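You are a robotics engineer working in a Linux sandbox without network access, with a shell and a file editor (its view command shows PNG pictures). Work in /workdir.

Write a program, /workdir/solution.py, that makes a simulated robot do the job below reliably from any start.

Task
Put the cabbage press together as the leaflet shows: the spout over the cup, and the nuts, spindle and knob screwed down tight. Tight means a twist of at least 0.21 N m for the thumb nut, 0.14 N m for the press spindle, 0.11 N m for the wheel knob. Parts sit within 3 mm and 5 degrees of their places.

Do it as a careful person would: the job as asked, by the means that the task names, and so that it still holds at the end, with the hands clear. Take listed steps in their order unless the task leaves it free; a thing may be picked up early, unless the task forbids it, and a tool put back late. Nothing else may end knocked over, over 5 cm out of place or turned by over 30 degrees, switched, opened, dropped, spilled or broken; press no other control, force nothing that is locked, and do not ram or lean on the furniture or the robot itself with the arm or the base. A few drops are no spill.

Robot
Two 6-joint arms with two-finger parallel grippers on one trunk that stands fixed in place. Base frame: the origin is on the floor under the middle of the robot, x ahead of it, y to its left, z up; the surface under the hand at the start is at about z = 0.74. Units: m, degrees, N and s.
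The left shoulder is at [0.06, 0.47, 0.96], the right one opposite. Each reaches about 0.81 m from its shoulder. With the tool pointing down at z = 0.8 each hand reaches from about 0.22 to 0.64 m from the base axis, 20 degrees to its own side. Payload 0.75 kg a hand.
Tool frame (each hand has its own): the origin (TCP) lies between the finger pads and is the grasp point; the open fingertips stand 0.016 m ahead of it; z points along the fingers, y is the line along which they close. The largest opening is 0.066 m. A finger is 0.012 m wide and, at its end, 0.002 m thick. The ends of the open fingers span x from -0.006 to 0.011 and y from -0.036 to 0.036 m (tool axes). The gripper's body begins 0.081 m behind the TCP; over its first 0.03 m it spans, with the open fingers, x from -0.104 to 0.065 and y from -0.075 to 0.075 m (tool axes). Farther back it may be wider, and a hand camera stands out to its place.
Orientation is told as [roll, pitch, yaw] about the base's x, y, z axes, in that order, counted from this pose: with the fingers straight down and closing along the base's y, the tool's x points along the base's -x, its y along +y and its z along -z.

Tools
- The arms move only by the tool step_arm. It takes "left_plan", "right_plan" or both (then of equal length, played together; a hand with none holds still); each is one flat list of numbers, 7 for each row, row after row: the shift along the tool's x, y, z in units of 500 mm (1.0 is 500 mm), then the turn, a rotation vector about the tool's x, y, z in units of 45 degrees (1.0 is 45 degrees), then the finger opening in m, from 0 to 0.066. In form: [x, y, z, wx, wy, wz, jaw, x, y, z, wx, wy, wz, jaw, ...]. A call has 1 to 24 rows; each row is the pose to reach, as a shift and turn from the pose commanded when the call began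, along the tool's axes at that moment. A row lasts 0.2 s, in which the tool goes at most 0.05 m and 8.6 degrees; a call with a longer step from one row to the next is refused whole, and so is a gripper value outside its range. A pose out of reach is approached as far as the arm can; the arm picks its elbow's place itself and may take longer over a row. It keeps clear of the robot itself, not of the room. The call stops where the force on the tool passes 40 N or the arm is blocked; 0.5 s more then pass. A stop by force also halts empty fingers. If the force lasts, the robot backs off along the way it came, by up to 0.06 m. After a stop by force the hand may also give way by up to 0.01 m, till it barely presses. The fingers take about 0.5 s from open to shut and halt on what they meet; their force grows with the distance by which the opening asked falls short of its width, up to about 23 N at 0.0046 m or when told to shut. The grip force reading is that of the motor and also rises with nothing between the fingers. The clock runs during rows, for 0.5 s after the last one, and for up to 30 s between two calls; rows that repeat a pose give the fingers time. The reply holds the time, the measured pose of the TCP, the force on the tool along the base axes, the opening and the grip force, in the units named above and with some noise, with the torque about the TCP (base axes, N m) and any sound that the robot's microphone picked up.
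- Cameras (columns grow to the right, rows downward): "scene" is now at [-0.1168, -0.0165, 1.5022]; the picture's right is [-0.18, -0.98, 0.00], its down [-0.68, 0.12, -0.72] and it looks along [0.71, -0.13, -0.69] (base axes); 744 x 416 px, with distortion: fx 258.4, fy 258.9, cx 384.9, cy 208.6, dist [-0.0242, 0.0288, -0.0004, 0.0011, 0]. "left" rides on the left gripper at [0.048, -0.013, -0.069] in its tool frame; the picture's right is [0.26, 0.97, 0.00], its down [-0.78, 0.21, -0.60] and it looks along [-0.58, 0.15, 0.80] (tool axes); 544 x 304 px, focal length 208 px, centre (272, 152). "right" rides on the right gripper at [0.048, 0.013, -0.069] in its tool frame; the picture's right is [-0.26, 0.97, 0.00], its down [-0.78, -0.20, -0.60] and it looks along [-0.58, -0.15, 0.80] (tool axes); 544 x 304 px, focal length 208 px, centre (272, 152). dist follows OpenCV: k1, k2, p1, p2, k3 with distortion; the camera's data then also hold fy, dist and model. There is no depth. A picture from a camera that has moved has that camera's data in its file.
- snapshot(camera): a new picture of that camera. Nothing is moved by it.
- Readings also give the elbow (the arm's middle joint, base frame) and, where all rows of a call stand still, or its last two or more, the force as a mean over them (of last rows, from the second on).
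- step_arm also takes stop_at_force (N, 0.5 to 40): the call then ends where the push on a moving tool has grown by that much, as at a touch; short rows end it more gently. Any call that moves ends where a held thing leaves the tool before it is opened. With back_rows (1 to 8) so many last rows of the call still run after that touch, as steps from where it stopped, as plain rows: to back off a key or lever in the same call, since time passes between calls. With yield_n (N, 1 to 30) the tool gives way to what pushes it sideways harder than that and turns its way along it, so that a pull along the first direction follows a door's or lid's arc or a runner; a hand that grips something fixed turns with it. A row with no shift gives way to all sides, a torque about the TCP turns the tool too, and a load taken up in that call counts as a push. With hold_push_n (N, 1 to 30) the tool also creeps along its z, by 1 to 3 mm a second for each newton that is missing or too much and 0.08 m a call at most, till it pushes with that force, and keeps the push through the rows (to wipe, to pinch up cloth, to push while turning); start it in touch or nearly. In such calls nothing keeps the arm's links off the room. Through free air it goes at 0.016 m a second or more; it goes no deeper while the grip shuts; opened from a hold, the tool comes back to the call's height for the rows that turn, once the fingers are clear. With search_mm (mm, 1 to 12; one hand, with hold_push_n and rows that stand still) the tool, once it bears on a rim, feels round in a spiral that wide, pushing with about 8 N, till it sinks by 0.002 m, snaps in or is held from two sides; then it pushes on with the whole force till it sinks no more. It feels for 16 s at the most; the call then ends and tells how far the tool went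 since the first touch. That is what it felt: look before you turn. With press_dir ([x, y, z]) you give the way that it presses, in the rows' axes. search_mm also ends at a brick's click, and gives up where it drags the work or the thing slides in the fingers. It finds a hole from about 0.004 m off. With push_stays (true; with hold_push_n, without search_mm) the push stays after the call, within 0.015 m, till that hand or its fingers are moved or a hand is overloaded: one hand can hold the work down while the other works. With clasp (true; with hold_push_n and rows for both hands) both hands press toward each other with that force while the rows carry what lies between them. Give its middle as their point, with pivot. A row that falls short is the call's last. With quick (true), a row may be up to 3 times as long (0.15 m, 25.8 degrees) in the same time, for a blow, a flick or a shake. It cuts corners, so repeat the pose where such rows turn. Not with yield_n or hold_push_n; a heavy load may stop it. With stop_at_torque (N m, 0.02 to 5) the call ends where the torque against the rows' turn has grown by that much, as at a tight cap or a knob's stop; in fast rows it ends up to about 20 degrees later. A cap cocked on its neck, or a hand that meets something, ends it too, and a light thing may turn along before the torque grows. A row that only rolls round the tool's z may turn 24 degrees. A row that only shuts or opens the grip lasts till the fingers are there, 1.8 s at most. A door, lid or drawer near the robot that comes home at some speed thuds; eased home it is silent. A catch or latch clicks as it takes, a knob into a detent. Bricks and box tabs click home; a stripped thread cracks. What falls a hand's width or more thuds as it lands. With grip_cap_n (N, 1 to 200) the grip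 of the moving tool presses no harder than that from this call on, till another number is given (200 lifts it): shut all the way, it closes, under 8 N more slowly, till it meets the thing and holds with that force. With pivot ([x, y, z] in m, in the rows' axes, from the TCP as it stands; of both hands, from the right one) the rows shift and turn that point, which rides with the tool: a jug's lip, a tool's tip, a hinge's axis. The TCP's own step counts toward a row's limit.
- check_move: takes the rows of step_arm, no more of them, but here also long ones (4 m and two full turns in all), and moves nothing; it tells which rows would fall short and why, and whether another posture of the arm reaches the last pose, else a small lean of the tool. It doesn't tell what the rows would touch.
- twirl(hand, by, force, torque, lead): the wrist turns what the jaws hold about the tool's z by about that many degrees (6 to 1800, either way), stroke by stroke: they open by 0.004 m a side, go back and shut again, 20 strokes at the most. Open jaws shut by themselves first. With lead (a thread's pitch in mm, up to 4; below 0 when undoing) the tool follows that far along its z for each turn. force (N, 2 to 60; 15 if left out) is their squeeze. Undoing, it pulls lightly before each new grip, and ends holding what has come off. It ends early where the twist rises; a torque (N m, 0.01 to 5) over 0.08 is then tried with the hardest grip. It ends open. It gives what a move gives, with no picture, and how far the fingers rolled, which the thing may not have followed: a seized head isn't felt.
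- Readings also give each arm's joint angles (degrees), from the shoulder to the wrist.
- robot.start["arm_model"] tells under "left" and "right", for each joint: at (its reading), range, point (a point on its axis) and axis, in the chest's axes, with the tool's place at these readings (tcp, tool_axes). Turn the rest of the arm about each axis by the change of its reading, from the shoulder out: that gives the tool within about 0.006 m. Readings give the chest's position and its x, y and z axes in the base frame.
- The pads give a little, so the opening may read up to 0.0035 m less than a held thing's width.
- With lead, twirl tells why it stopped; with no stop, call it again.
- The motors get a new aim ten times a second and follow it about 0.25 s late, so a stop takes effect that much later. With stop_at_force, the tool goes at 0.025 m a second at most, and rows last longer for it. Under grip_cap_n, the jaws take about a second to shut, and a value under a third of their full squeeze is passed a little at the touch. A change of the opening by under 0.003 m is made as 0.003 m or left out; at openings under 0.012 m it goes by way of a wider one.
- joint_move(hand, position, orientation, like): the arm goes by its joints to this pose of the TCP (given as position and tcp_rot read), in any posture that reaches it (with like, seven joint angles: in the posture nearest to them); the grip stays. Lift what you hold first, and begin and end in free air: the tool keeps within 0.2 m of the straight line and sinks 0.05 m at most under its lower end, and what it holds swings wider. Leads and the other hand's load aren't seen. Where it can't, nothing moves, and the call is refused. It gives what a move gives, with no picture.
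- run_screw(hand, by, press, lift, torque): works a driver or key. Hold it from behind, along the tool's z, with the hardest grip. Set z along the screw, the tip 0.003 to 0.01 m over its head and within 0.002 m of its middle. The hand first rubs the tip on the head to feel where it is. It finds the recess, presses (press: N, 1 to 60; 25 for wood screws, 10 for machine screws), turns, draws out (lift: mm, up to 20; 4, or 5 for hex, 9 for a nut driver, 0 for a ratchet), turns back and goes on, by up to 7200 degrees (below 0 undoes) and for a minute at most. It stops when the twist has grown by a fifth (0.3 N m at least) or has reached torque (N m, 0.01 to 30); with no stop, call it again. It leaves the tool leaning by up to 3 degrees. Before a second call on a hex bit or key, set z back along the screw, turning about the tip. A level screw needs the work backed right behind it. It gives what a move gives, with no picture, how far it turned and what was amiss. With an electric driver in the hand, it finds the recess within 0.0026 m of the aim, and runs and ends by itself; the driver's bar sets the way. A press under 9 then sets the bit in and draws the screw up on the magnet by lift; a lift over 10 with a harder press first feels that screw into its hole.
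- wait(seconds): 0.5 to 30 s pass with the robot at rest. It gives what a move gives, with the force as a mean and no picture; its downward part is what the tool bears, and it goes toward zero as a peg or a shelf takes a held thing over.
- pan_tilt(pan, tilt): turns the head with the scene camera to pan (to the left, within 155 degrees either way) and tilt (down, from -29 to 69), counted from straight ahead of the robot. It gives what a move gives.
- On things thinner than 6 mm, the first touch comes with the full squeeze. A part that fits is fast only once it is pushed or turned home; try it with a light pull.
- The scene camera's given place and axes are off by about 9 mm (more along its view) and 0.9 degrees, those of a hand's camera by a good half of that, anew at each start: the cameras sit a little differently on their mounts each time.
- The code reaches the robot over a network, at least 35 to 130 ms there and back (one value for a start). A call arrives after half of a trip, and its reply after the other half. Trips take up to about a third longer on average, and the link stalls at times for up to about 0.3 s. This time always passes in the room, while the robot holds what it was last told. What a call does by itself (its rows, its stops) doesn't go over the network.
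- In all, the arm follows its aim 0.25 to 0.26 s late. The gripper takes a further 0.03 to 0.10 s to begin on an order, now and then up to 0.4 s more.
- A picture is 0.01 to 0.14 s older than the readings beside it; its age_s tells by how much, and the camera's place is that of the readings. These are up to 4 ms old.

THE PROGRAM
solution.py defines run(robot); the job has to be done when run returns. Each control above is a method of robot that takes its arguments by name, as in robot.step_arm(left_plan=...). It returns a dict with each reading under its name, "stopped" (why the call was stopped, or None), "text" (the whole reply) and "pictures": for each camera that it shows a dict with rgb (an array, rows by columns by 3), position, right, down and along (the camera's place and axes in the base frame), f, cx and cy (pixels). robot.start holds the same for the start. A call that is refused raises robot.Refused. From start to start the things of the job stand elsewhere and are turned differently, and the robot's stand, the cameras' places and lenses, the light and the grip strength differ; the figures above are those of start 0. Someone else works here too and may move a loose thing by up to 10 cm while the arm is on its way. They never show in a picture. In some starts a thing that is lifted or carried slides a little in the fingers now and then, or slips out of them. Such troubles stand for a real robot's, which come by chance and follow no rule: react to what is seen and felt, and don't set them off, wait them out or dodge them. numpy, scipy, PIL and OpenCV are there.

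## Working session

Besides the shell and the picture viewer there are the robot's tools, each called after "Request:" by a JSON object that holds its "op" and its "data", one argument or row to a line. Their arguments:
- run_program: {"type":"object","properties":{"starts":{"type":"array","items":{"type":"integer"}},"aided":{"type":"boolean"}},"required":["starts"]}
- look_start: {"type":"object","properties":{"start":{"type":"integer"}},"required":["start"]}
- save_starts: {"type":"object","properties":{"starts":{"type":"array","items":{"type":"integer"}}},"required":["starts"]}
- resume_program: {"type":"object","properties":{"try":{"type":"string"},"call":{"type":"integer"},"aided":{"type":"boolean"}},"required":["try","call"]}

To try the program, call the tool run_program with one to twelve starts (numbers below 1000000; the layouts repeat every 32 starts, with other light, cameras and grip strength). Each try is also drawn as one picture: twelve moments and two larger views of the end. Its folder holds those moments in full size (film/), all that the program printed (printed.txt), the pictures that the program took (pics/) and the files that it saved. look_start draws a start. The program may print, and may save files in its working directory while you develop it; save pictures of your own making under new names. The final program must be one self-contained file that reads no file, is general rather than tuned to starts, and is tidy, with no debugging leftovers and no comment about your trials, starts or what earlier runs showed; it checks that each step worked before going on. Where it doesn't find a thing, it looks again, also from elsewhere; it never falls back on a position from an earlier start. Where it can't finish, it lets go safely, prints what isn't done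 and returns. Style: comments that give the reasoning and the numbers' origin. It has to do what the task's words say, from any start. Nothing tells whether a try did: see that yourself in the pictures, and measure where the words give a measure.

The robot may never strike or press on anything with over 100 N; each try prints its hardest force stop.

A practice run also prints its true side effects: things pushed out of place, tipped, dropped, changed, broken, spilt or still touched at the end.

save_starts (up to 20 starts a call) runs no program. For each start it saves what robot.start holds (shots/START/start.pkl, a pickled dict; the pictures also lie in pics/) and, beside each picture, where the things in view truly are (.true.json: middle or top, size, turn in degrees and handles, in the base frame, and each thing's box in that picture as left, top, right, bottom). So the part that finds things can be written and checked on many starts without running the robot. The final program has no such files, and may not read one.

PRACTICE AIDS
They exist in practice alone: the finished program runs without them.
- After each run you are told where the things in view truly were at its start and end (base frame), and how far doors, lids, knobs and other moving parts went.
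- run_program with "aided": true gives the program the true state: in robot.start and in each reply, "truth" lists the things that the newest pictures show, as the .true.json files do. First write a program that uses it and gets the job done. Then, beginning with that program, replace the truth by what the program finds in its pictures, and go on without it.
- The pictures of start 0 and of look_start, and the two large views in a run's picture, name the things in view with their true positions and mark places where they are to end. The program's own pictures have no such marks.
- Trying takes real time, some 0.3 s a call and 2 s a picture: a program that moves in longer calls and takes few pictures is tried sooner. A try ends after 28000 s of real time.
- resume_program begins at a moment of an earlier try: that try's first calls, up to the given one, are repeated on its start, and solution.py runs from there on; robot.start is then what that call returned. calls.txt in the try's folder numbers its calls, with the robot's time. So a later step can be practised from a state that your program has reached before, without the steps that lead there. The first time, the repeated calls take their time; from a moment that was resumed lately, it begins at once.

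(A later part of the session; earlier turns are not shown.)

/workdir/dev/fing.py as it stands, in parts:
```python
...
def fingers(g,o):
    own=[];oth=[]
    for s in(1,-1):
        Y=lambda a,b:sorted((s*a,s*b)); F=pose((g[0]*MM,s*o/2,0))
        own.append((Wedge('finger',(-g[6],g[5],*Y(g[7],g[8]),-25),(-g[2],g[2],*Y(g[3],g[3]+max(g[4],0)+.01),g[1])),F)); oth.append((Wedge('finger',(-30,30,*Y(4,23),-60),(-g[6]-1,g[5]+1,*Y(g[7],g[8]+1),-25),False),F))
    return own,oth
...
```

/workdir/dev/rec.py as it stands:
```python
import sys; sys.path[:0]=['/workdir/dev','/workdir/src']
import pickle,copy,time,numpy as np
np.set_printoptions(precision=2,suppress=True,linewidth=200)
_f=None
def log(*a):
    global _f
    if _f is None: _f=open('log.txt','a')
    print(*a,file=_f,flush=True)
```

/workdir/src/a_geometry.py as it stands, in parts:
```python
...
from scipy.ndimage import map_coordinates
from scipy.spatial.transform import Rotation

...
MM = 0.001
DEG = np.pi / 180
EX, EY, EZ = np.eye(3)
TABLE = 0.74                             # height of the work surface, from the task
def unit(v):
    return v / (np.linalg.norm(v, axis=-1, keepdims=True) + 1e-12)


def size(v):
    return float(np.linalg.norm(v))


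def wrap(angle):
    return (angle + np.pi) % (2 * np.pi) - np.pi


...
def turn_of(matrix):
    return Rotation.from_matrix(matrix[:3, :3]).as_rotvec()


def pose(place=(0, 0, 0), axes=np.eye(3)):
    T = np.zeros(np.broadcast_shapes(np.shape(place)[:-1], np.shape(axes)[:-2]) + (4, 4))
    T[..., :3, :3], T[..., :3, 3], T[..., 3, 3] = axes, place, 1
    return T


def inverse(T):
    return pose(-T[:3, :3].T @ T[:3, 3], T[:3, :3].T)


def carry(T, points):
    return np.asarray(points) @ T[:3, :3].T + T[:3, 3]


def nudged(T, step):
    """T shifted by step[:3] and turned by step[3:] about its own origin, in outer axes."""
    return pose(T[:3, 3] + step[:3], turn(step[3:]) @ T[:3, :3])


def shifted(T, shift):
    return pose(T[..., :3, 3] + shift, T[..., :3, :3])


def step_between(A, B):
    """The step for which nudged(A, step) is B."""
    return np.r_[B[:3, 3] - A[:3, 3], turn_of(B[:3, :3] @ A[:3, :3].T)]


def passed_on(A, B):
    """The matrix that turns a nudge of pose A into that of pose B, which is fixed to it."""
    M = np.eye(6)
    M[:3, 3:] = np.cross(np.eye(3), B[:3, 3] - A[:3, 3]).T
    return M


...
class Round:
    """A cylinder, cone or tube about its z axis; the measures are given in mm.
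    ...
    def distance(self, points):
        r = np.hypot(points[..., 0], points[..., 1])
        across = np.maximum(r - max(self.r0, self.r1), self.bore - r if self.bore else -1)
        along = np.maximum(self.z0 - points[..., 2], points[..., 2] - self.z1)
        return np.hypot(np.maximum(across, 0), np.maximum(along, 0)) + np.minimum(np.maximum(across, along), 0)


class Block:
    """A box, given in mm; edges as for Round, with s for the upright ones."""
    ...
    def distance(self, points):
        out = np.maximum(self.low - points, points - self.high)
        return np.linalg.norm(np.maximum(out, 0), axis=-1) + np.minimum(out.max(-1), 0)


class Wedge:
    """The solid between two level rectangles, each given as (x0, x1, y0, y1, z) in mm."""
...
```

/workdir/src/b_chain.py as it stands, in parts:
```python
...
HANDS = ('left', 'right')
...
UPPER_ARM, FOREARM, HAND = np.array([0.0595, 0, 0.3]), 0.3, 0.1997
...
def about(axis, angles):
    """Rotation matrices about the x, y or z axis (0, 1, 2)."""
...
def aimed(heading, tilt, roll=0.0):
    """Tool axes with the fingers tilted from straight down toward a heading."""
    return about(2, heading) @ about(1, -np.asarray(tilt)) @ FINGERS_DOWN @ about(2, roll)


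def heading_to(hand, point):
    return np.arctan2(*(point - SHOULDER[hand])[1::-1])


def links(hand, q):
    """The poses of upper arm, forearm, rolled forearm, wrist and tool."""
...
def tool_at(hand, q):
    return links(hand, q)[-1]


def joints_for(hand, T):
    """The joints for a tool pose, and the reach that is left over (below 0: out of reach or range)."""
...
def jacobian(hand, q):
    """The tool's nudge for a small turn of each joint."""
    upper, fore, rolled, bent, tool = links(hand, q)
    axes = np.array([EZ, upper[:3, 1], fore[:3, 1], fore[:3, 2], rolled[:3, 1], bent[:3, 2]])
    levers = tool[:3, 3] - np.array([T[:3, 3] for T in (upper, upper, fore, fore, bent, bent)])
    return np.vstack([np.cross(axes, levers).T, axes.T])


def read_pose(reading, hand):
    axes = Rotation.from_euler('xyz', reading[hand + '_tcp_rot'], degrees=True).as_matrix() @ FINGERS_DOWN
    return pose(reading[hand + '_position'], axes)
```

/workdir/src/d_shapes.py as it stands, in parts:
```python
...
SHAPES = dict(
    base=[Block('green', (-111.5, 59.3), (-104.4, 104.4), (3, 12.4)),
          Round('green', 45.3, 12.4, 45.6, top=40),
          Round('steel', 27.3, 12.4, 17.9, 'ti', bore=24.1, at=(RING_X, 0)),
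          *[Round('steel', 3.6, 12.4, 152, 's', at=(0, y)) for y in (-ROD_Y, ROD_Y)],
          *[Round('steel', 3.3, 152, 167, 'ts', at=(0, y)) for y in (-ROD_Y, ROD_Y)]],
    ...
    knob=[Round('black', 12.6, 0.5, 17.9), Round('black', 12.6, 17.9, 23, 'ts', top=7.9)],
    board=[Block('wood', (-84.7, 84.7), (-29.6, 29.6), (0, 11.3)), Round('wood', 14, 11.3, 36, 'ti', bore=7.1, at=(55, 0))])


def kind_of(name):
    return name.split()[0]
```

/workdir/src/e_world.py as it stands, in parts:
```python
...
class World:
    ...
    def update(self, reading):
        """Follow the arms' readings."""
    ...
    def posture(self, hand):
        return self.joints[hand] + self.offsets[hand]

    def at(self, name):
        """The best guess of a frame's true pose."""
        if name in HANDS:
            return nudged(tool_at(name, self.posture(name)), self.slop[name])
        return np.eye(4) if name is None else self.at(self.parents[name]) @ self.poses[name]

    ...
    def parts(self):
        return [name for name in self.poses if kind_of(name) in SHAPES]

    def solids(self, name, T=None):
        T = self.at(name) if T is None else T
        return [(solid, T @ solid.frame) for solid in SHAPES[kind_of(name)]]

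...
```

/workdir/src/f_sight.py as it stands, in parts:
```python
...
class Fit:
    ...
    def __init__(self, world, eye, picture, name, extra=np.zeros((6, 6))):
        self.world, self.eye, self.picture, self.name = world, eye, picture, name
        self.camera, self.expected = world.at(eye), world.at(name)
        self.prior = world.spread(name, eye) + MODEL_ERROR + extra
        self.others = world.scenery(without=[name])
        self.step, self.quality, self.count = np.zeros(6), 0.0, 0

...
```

```bash
cd /workdir
cat >> src/d_shapes.py <<'E'


def finger(side):
    """One finger of the shut gripper: its tapered end, whose edges show well, and its root."""
    def level(x0, x1, inner, outer, z):
        return (x0, x1, *sorted((side * inner, side * outer)), z)
    return [Wedge('finger', level(-15.4, 16.6, 3.8, 19.9, -25), level(-1.35, 8.95, 0, 0.1, 15.5)),
            Wedge('finger', level(-27, 35, 6, 25, -58), level(-16, 19, 3.8, 21, -25), edges=False),
            Wedge('finger', level(-22, 28, 6, 26, -81), level(-27, 35, 6, 25, -58), edges=False)]


FINGERS = {side: finger(side) for side in (1, -1)}
RAIL = Block('black', (-25, 25), (-75, 75), (-102, -81), '')
MOTOR = Block('black', (-28, 28), (-32, 32), (-165, -102), '')
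CAMERA = Block('black', (25, 65), (-28, 28), (-98, -66), '')
BRACKET = Block('black', (-104, -25), (-24, 24), (-150, -81), '')
WRIST, LOWER_ARM, UPPER = Round('black', 38, -30, 60, ''), Round('black', 38, -300, 0, ''), Round('black', 45, 0, 300, '')
PLATFORM = Block('black', (-300, 175), (-700, 700), (500, 835), '')      # what the arms stand on


def finger_balls():
    """Balls that fill the +y finger, with its pad; a row is x, y, z and radius."""
    zs = (-75, -58, -40, -25, -14, -5, 2, 7, 11, 14.5)
    low, high = np.interp(zs, (-58, -25, 0, 16), (-27, -16, -7, -6)), np.interp(zs, (-58, -25, 16), (35, 19, 9.5))
    inner, outer = np.interp(zs, (-58, -25, -5), (6, 3.8, 0)), np.interp(zs, (-58, -25, 16), (26, 20.5, 2))
    return np.array([(x, (a + b) / 2, z, (b - a) / 2) for z, x0, x1, a, b in zip(zs, low, high, inner, outer)
                     for x in np.linspace(x0 + (b - a) / 2, x1 - (b - a) / 2, 4)]) * MM


def block_balls(block, radius):
    grid = [np.linspace(a + 0.7 * radius, b - 0.7 * radius, max(round((b - a) / (1.5 * radius)), 1))
            for a, b in zip(block.low, block.high)]
    return np.array([(x, y, z, radius) for x in grid[0] for y in grid[1] for z in grid[2]])


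def skin_balls(kind, pitch=11 * MM):
    """Balls that cover a part's surface."""
    grid = np.stack(np.meshgrid(*[np.arange(-12, 25) * pitch] * 3), -1).reshape(-1, 3)
    off = np.min([solid.distance(carry(inverse(solid.frame), grid)) for solid in SHAPES[kind]], 0)
    near = np.abs(off) < 0.5 * pitch
    return np.c_[grid[near], np.maximum(1 * MM - off[near], 0)]


FINGER_BALLS = finger_balls()
BODY_BALLS = np.vstack([block_balls(RAIL, 17 * MM), block_balls(MOTOR, 24 * MM),
                        block_balls(CAMERA, 16 * MM), block_balls(BRACKET, 19 * MM)])
SKIN = {kind: skin_balls(kind) for kind in SHAPES}
# The middle and radius of a ball round each part.
MIDDLE = {kind: (balls[:, :3].min(0) + balls[:, :3].max(0)) / 2 for kind, balls in SKIN.items()}
BOUND = {kind: np.linalg.norm(balls[:, :3] - MIDDLE[kind], axis=1).max() + 8 * MM for kind, balls in SKIN.items()}
E
python3 - <<'E'
p='/workdir/src/e_world.py'; s=open(p).read()
a=s.index('    def solids(')
s=s[:a]+'''    def held(self, hand):
        return next((name for name in self.parts() if self.parents[name] == hand), None)

    def solids(self, name, T=None):
        """(solid, pose) pairs of a part, or of a hand's fingers."""
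        T = self.at(name) if T is None else T
        if name in HANDS:
            return [(solid, T @ pose(side * EY * self.opening[name] / 2)) for side in FINGERS for solid in FINGERS[side]]
        return [(solid, T @ solid.frame) for solid in SHAPES[kind_of(name)]]

    def scenery(self, eye, name):
        """All else that may hide a thing or lie behind it."""
        pairs = [pair for other in [*self.parts(), *HANDS] if other != name for pair in self.solids(other)]
        for hand in HANDS:
            if self.parents[eye] != hand:
                upper, _, rolled, bent, tool = links(hand, self.posture(hand))
                pairs += [(UPPER, upper @ pose(axes=about(1, np.arctan2(*UPPER_ARM[::2])))), (LOWER_ARM, rolled),
                          (WRIST, bent), *[(block, tool) for block in (RAIL, MOTOR, CAMERA, BRACKET)]]
        return pairs + [(PLATFORM, np.eye(4))]
'''
open(p,'w').write(s)
p='/workdir/src/f_sight.py'; s=open(p).read()
s=s.replace("world.scenery(without=[name])","world.scenery(eye, name)")
open(p,'w').write(s)
p='/workdir/src/d_shapes.py'; s=open(p).read()
s=s.replace('''bore=7.1, at=(55, 0))])
''','''bore=7.1, at=(55, 0))],
    leaflet=[Wedge('paper', (0, 193, -210, 210, 0), (96, 97, -210, 210, 265))])
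''')
s=s.replace("np.arange(-12, 25) * pitch","np.arange(-20, 26) * pitch")
open(p,'w').write(s)
E
cat > src/g_room.py <<'E'
from f_sight import *

# ----------------------------------------------------------------------------
# Room to move: the arms and what they carry are clouds of balls, the rest are solids.
# ----------------------------------------------------------------------------


def moved(T, balls):
    """Balls carried by one pose or by many."""
    centres = balls[:, :3] @ np.swapaxes(T[..., :3, :3], -1, -2) + T[..., None, :3, 3]
    return np.concatenate([centres, np.broadcast_to(balls[:, 3:], centres.shape[:-1] + (1,))], -1)


def finger_cloud(opening):
    one = FINGER_BALLS + [0, opening / 2, 0, 0]
    return np.vstack([one, one * [1, -1, 1, 1]])


def arm_cloud(hand, q, opening, load=None):
    """The balls of an arm in one posture or many; load is more balls, in the tool's frame."""
    _, _, rolled, bent, tool = links(hand, q)
    forearm = np.array([(0, 0, -z, 0.045) for z in np.arange(0, 0.31, 0.05)])
    in_tool = [finger_cloud(opening), BODY_BALLS] + ([] if load is None else [load])
    return np.concatenate([moved(tool, np.vstack(in_tool)), moved(rolled, forearm),
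                           moved(bent, np.array([(0, 0, 0.04, 0.042)]))], -2)


class Room:
    """The things that one arm has to keep clear of. poses overrides where parts are; None leaves one out."""

    FAR = 0.04                           # gaps wider than this are all the same

    def __init__(self, world, hand=None, poses=None, other=None):
        poses = {**{name: world.at(name) for name in world.parts() if world.parents[name] not in HANDS}, **(poses or {})}
        self.parts = [(name, T) for name, T in poses.items() if T is not None]
        self.hand, self.other = hand, other

    def gaps(self, balls, floor=True):
        """The free space round each cloud of balls (... x balls x 4)."""
        flat = balls.reshape(-1, 4)
        points, gap = flat[:, :3], np.full(len(flat), self.FAR)
        if floor:
            gap = np.minimum(gap, np.minimum(points[:, 2] - TABLE, PLATFORM.distance(points)) - flat[:, 3])
        for name, T in self.parts:
            kind = kind_of(name)
            near = np.flatnonzero(np.linalg.norm(points - carry(T, MIDDLE[kind]), axis=1) < BOUND[kind] + flat[:, 3] + self.FAR)
            if len(near):
                local = carry(inverse(T), points[near])
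                off = np.min([solid.distance(carry(inverse(solid.frame), local)) for solid in SHAPES[kind]], 0)
                gap[near] = np.minimum(gap[near], off - flat[near, 3])
        if self.other is not None:
            apart = cKDTree(self.other[:, :3]).query(points, 6, distance_upper_bound=0.14)
            radii = np.r_[self.other[:, 3], 0][apart[1]]
            gap = np.minimum(gap, (apart[0] - radii).min(1) - flat[:, 3])
        return gap.reshape(balls.shape[:-1]).min(-1)

    def around(self, T, opening, load=None):
        """The least free space round the arm at some tool poses."""
        return float(np.min(self.gaps(arm_cloud(self.hand, joints_for(self.hand, T)[0], opening, load))))
E
sed -i 's/^from scipy.spatial.transform import Rotation/from scipy.spatial import cKDTree\nfrom scipy.spatial.transform import Rotation/' src/a_geometry.py
python3 - <<'E'
import sys,time; sys.path.insert(0,'/workdir/dev')
from rec import *
t=time.time()
from g_room import *
print(time.time()-t,{k:len(v) for k,v in SKIN.items()},len(FINGER_BALLS),len(BODY_BALLS))
E
```

```text
0.8838651180267334 {'base': 795, 'cup': 53, 'pan': 302, 'basket': 216, 'plunger': 163, 'sleeve': 60, 'beam': 114, 'nut': 18, 'spindle': 41, 'wheel': 112, 'knob': 26, 'board': 254, 'leaflet': 3012} 40 36
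```

```bash
cd /workdir; git init -q . 2>/dev/null; cat > .gitignore <<'E'
runs
shots
v
*.pkl
__pycache__
pics
start0
E
cat > src/g2_plans.py <<'E'
from g_room import *

# ----------------------------------------------------------------------------
# Choosing grips, and places to look from.
# ----------------------------------------------------------------------------

WIDE = 0.066
BACK_OFF = 0.04                          # the hand waits this far before a grip, and leaves as far after it
# How a part is gripped: width between the pads, distance of that spot from the part's axis, its
# heights with the best one first, and how far before the TCP it lies. The tips reach to 16.
HOLDS = dict(cup=(47, 0, (18,), 8), pan=(2.6, 58.7, (21,), 6), basket=(4.7, 46, (50,), 2),
             plunger=(20.6, 0, (54,), 5), sleeve=(19.8, 0, (104, 113, 90), 4), beam=(31.8, 0, (9,), 10),
             nut=(29, 0, (10,), 9), knob=(25.2, 0, (11,), 8), wheel=(8, 41.8, (7,), 11.5),
             spindle=(28, 0, (41.5,), 9))


class Grips:
    """All ways to grip one kind of part, as tool poses in the part's frame."""

    def __init__(self, kind):
        width, radius, heights, ahead = HOLDS[kind]
        headings = np.arange(0, 360, 180 if kind == 'beam' else 15)
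        shifts = (0, -15, 15, -30, 30) if kind == 'beam' else (0,)
        tilts = np.arange(-100, 101, 10) if radius == 0 else np.arange(-50, 51, 10)
        heading, self.tilt, level, shift = (a.ravel() for a in np.meshgrid(headings * DEG, tilts * DEG, range(len(heights)), shifts))
        axes = aimed(heading, self.tilt)
        sides = (1, -1) if radius else (0,)
        self.spot = np.vstack([(side * radius * axes[..., 1] + np.outer(np.take(heights, level), EZ) + np.outer(shift, EX)) * MM
                               for side in sides])
        axes, self.tilt = np.vstack([axes] * len(sides)), np.tile(self.tilt, len(sides))
        self.poses, self.width = pose(self.spot - ahead * MM * axes[..., 2], axes), width * MM
        # A spot beside the part's middle, or a tilt at a wall, lets the part swing in the fingers.
        self.cost = np.tile(0.2 * level + (shift / 25) ** 2, len(sides)) + (radius > 0) * (self.tilt / (30 * DEG)) ** 2
        self.opening = min(self.width + 14 * MM, WIDE)


GRIPS = {kind: Grips(kind) for kind in HOLDS}


def backed_off(T, distance=BACK_OFF):
    """The tool drawn back from a grip, half along the fingers and half upward."""
    return shifted(T, distance * unit(EZ - T[..., :3, 2]))


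def strain(hand, *poses):
    """How awkward the worst of these poses is; infinite where one is out of reach."""
    worst = 0
    for T in poses:
        q, spare = joints_for(hand, T)
        tilt = np.arccos(np.clip(-T[..., 2, 2], -1, 1))
        cost = ((tilt / (50 * DEG)) ** 2 + np.exp(-np.maximum(spare, 0) / 0.012) + 0.3 * (q[..., 3] / (60 * DEG)) ** 2
                + 0.15 * (q[..., 5] / np.pi) ** 2 + 0.5 * np.exp((JOINT_LOW[4] - q[..., 4]) / (10 * DEG)))
        worst = np.maximum(worst, np.where(spare > 4 * MM, cost, np.inf))
    return worst


class Stop:
    """One end of a move: where a part is taken up or set down, and how far straight up it goes from there."""

    def __init__(self, world, name, poses, rise, upright=False, elsewhere=None):
        self.name, self.poses, self.rise, self.upright = name, np.reshape(poses, (-1, 4, 4)), rise, upright
        self.world, self.elsewhere, self.known = world, elsewhere or {}, {}

    def strains(self, hand, grips):
        """For each of the part's poses and each grip."""
        T = self.poses[:, None] @ grips
        cost = strain(hand, T, backed_off(T), shifted(T, self.rise * EZ))
        return np.where(T[..., 2, 2] < -0.9999, cost, np.inf) if self.upright else cost

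    def crowding(self, hand, k, grip):
        """How tight it is for the hand there; infinite where it would touch something."""
        T = self.poses[k] @ grip
        key = hand, np.round(T, 4).tobytes()
        if key not in self.known:
            grips = GRIPS[kind_of(self.name)]
            way = np.array([T, backed_off(T, 0.3 * BACK_OFF), backed_off(T)])
            own = Room(self.world, hand, {**dict.fromkeys(self.world.parts()), self.name: self.poses[k]})
            gap = own.around(way, grips.opening)
            if gap > 0:
                room = Room(self.world, hand, {**self.elsewhere, self.name: None}, floor=False)
                gap = min(room.around(way, grips.opening), room.around(shifted(T, np.outer((0.5, 1), self.rise * EZ)), grips.width))
            self.known[key] = 2 * np.exp(-gap / (4 * MM)) if gap > 0.5 * MM else np.inf
        return self.known[key]


Move = namedtuple('Move', 'cost hand grip goal')


def best_move(source, target, hands=HANDS, grips=None):
    """The best hand and grip to bring a part from one stop to the other, or None."""
    table = GRIPS[kind_of(source.name)]
    poses, extra = (table.poses, table.cost) if grips is None else (np.array(grips), np.zeros(len(grips)))
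    options = []
    for hand in hands:
        first = source.strains(hand, poses)[0] + extra
        usable = np.flatnonzero(np.isfinite(first))
        total = first[usable] + target.strains(hand, poses[usable])
        options += [(total[k, j], hand, usable[j], k) for k, j in np.argwhere(np.isfinite(total))]
    best = None
    for cost, hand, j, k in sorted(options):
        if best and cost > best.cost - 0.15:
            break
        cost += source.crowding(hand, 0, poses[j])
        cost += target.crowding(hand, k, poses[j]) if np.isfinite(cost) else 0
        if cost < (best.cost if best else np.inf):
            best = Move(cost, hand, poses[j], target.poses[k])
    return best


def viewpoints(world, hand, point, far, slant, heading=None):
    """Tool poses that show a point from about that far and that slant off the vertical, best first."""
    turns = np.meshgrid(heading_to(hand, point) + np.arange(-80, 81, 20) * DEG, np.arange(-40, 61, 10) * DEG,
                        np.array([0, -50, 50, -100, 100, -150, 150]) * DEG, far * np.array([0.85, 1, 1.2, 1.5, 1.9]))
    around, tilt, roll, distance = (a.ravel() for a in turns)
    axes, camera = aimed(around, tilt, roll), world.poses[hand + ' camera']
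    sight = axes @ camera[:3, :3] @ unit(np.array([0, -0.38, 1]))        # above the fingers in the picture
    T = pose(point - distance[:, None] * sight - axes @ camera[:3, 3], axes)
    q = joints_for(hand, T)[0]
    cost = (0.5 * strain(hand, T) + ((np.arccos(-sight[:, 2]) - slant) / (20 * DEG)) ** 2 + 6 * np.log(distance / far) ** 2
            + 0.2 * np.abs(q - world.posture(hand)).max(1))
    if heading is not None:
        cost += (wrap(np.arctan2(sight[:, 1], sight[:, 0]) - heading) / (35 * DEG)) ** 2
    return T[np.argsort(cost)[:np.isfinite(cost).sum()]]
E
python3 - <<'E'
p='/workdir/src/g_room.py'; s=open(p).read()
s=s.replace("def __init__(self, world, hand=None, poses=None, other=None):","def __init__(self, world, hand=None, poses=None, other=None, floor=True):").replace("self.hand, self.other = hand, other","self.hand, self.other, self.floor = hand, other, floor").replace("def gaps(self, balls, floor=True):","def gaps(self, balls):").replace("        if floor:","        if self.floor:")
open(p,'w').write(s)
p='/workdir/src/a_geometry.py'; s=open(p).read()
s="from collections import namedtuple\n\n"+s
open(p,'w').write(s)
E
cat > src/h_arms.py <<'E'
from g2_plans import *

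# ----------------------------------------------------------------------------
# Moving the arms. Poses are true poses; the joint offsets are taken out on the way to the robot.
# ----------------------------------------------------------------------------

# Friction holds each joint this far behind its command, at the least.
STICTION = np.array([0.17, 0.3, 0.25, 0.15, 0.1, 0.2]) * DEG
PARK = {hand: pose((0.29, side * 0.40, 1.06), FINGERS_DOWN) for hand, side in zip(HANDS, (1, -1))}


class Trouble(Exception):
    """A step did not work out."""


def lifted(hand, T, height, inward):
    """The joints for the pose raised to a height and drawn toward the shoulder, farther if reach asks for it."""
    way = unit((SHOULDER[hand] - T[:3, 3]) * [1, 1, 0])
    trials = shifted(T, max(height - T[2, 3], 0) * EZ + np.outer(inward + np.arange(0, 0.1, 0.005), way))
    q, spare = joints_for(hand, trials)
    return np.clip(q[np.argmax(spare > 4 * MM)], JOINT_LOW, JOINT_HIGH)


def paced(hand, corners):
    """Postures for the rows along a joint path: rounded at its corners and slow at both ends."""
    fine = np.vstack([np.linspace(a, b, 60, endpoint=False) for a, b in zip(corners, corners[1:])] + [corners[-1:]])
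    T = tool_at(hand, fine)
    shift = np.linalg.norm(np.diff(T[:, :3, 3], axis=0), axis=1)
    swing = np.arccos(np.clip((np.einsum('nij,nij->n', T[1:, :3, :3], T[:-1, :3, :3]) - 1) / 2, -1, 1))
    gone = np.r_[0, np.cumsum(shift)]
    stride = np.minimum(0.044, 0.014 + 0.4 * np.minimum(gone, gone[-1] - gone))[1:]
    clock = np.r_[0, np.cumsum(np.maximum(shift / stride, swing / (7.8 * DEG)) + 1e-9)]
    ticks = np.linspace(0, clock[-1], int(np.ceil(clock[-1])) + 1)
    q = np.stack([np.interp(ticks, clock, joint) for joint in fine.T], -1)
    q[1:-1] = (q[:-2] + 2 * q[1:-1] + q[2:]) / 4
    return q


class Arms:
    def __init__(self, robot, world):
        self.robot, self.world, self.reading = robot, world, robot.start
        self.aim = {hand: read_pose(robot.start, hand) for hand in HANDS}      # as last commanded
        self.jaw = dict.fromkeys(HANDS, WIDE)

    def call(self, control, **arguments):
        self.reading = getattr(self.robot, control)(**arguments)
        self.world.update(self.reading)
        note_call(self, control, arguments)  #dev
        return self.reading

    def command_for(self, hand, T):
        """The reading that the tool has when it truly lies at T."""
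        q = joints_for(hand, nudged(T, -self.world.slop[hand]))[0]
        return tool_at(hand, q - self.world.offsets[hand])

    def play(self, tracks, **options):
        """Command a list of poses for one hand or both; returns why it was stopped, or None."""
        for first in range(0, len(next(iter(tracks.values()))), 24):
            plans = {}
            for hand, track in tracks.items():
                steps = [inverse(self.aim[hand]) @ T for T in track[first:first + 24]]
                rows = [[*S[:3, 3] / 0.5, *turn_of(S) / (45 * DEG), self.jaw[hand]] for S in steps]
                plans[hand + '_plan'] = np.ravel(rows).tolist()
            reading = self.call('step_arm', **plans, **options)
            for hand, track in tracks.items():
                self.aim[hand] = read_pose(reading, hand) if reading['stopped'] else track[first:first + 24][-1]
            if reading['stopped']:
                return reading['stopped']
        return None

    def line(self, hand, goal, stride=0.04, count=1, start=None):
        """Poses on the straight way from the commanded one to a goal."""
        start = self.aim[hand] if start is None else start
        step = step_between(start, goal)
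        count = int(np.ceil(max(size(step[:3]) / stride, size(step[3:]) / (8 * DEG), count)))
        return [nudged(start, step * (k + 1) / count) for k in range(count)]

    def grip(self, hand, opening, **options):
        self.jaw[hand] = float(np.clip(opening, 0, WIDE))
        self.play({hand: [self.aim[hand]]}, **options)

    def load(self, hand):
        name = self.world.held(hand)
        return None if name is None else moved(self.world.poses[name], SKIN[kind_of(name)])

    def cloud(self, hand):
        return arm_cloud(hand, self.world.posture(hand), self.world.opening[hand], self.load(hand))

    def route(self, hand, goal, other):
        """Postures on a free way to the goal: direct if there is room, else over the top."""
        room, here = Room(self.world, hand, other=other), self.world.at(hand)
        first, last = self.world.posture(hand), joints_for(hand, goal)[0]
        opening = max(self.world.opening[hand], self.jaw[hand])
        ways = [[first, last]] + [[first, lifted(hand, here, z, inward), lifted(hand, goal, z, inward), last]
                                  for inward in (0, 0.07, 0.15) for z in (0.84, 0.89, 0.94, 0.99, 1.04, 1.09, 1.14)]
        best = -np.inf, None
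        for q in sorted((paced(hand, way) for way in ways), key=len):
            fine = np.stack([q[:-1], (q[:-1] + q[1:]) / 2], 1).reshape(-1, 6)
            fine = np.vstack([fine, q[-1:]])
            gaps, places = room.gaps(arm_cloud(hand, fine, opening, self.load(hand))), tool_at(hand, fine)[:, :3, 3]
            # Under way the arm cuts corners and wants 2 cm; near the ends it has what the ends have.
            wanted = np.min([np.full(len(fine), 0.02), *[gaps[k] - 2 * MM + 0.12 * np.linalg.norm(places - places[k], axis=1)
                                                        for k in (0, -1)]], 0)
            best = max(best, (float((gaps - wanted).min()), q), key=lambda pair: pair[0])
            if best[0] >= 0:
                break
        return best

    def travel(self, hand, goal):
        """Go to a pose through free air; the other arm is parked first if it is in the way."""
        other = OTHER[hand]
        spare, q = self.route(hand, goal, self.cloud(other))
        if spare < 0 and goal is not PARK[hand] and self.route(hand, goal, None)[0] > spare and not self.busy(other):
            self.travel(other, PARK[other])
            spare, q = self.route(hand, goal, self.cloud(other))
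        note('travel', hand, goal[:3, 3], 'spare', round(spare / MM, 1), 'rows', len(q))  #dev
        if spare < -8 * MM:
            raise Trouble(f'no free way for the {hand} arm')
        track = []
        for T in [*tool_at(hand, q[1:-1] - self.world.offsets[hand]), self.command_for(hand, goal)]:
            track += self.line(hand, T, 0.049, start=track[-1] if track else None)
        stopped = self.play({hand: track})
        if stopped:
            raise Trouble(f'the {hand} arm was stopped: {stopped}')

    def busy(self, hand):
        return False

    def glide(self, hand, goal, stride=0.012, **options):
        """Go straight to a near pose. The command keeps the lead that it has over the tool."""
        step = step_between(tool_at(hand, self.world.joints[hand]), self.command_for(hand, goal))
        return self.play({hand: self.line(hand, nudged(self.aim[hand], step), stride)}, **options)

    def settle(self, hand, goal, point, across=0.6 * MM, upward=2 * MM, tries=6):
        """Work against the joints' friction till a point of the tool lies where the goal pose has it."""
        for attempt in range(tries + 1):
            tool, q = self.world.at(hand), self.world.joints[hand]
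            miss, turned = carry(goal, point) - carry(tool, point), size(step_between(tool, goal)[3:])
            rough = abs(miss[2]) > upward or size(miss[:2]) > 3 * MM or turned > 1.5 * DEG
            note('   settle', hand, (miss / MM).round(1), round(turned / DEG, 1))  #dev
            if attempt == tries or not rough and size(miss[:2]) < across:
                return miss
            if rough:
                change = joints_for(hand, self.command_for(hand, goal))[0] - q
            else:                        # waist and wrist pitch stick least, so they do the last millimetres
                J = (passed_on(tool, pose(carry(tool, point))) @ jacobian(hand, q))[:2] * [1, 0, 0, 0, 1, 0]
                change = J.T @ np.linalg.solve(J @ J.T + 0.03 ** 2 * np.eye(2), miss[:2])
            lead, way = joints_for(hand, self.aim[hand])[0] - q, np.sign(change)
            lead = np.where(np.abs(change) > 0.3 * STICTION, way * np.maximum(way * lead, STICTION), lead)
            if self.play({hand: self.line(hand, tool_at(hand, q + change + lead), 0.012)}):
                raise Trouble(f'the {hand} hand met something')
E
cat >> src/a_geometry.py <<'E'
from rec import note, note_call, note_picture, checkpoint  #dev
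E
cat > dev/rec.py <<'E'
import sys; sys.path[:0]=['/workdir/dev','/workdir/src']
import pickle,copy,time,os,numpy as np
np.set_printoptions(precision=3,suppress=True,linewidth=200)
_f=None; S=dict(n=0,t=0.,stdout=not os.getcwd().startswith('/workdir/runs'),quiet=False)
def note(*a):
    global _f
    if S['quiet']: return
    if S['stdout']: return print(*a)
    if _f is None: _f=open('log.txt','a')
    print(*a,file=_f,flush=True)
log=note
def note_call(arms,control,args):
    r=arms.reading; S['n']+=1; S['t']=r.get('time_s',0); hs=[h for h in('left','right') if h+'_plan' in args or args.get('hand')==h]
    o={k:v for k,v in args.items() if not k.endswith('_plan')}
    s=' '.join(f"{h[0].upper()} n={len(args.get(h+'_plan',[]))//7} p={(arms.world.at(h)[:3,3]*1000).round(1)} F={r[h+'_ft_force']} w={r[h+'_gripper_width']*1000:.1f}/{r[h+'_gripper_force']}" for h in hs)
    extra=[l for l in r['text'].split('\n') if not l.startswith(('time_s','left_','right_','chest','head','left joints','right joints'))]
    note(f"      #{S['n']} t={S['t']} {control if control!='step_arm' else ''} {s} {o or ''} {'STOP '+r['stopped'] if r['stopped'] else ''} {' | '.join(extra)}")
def note_picture(world,camera,shot):
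    S['n']+=1
    if not S['stdout']:
        w=copy.copy(world); w.cov=w.cov.astype(np.float32); os.makedirs('w',exist_ok=True)
        pickle.dump((w,camera,{k:v for k,v in shot.items() if k!='rgb'}),open(f"w/{S['n']}.pkl",'wb'))
    note(f"      #{S['n']} picture {camera}")
def checkpoint(job,label):
    note(f"==== {label} after call {S['n']} t={S['t']} cpu={time.process_time():.0f}")
    if not S['stdout']:
        r=job.robot; job.robot=None; pickle.dump((job,S['n']),open(f"ck{S['n']}.pkl",'wb')); job.robot=r
E
```

```text
(no output)
```

```bash
cd /workdir; ls; wc -l src/*.py dev/*.py
```

```text
crop.py
dev
geo.pkl
kin0.py
lst.py
mounts.pkl
pics
runs
shots
solution.py
src
start0
v
views.pkl
  214 src/a_geometry.py
   79 src/b_chain.py
  178 src/c_pictures.py
   85 src/d_shapes.py
  132 src/e_world.py
   55 src/f_sight.py
  123 src/g2_plans.py
   59 src/g_room.py
  151 src/h_arms.py
   61 dev/ba.py
   16 dev/calw.py
   12 dev/err.py
   38 dev/err2.py
   41 dev/fing.py
   49 dev/geo.py
   20 dev/lay.py
   11 dev/mont.py
   52 dev/proto.py
   27 dev/rec.py
   17 dev/stick.py
    9 dev/stick2.py
   10 dev/t1.py
   43 dev/t2.py
   15 dev/t3.py
   65 dev/xl.py
 1562 total
```

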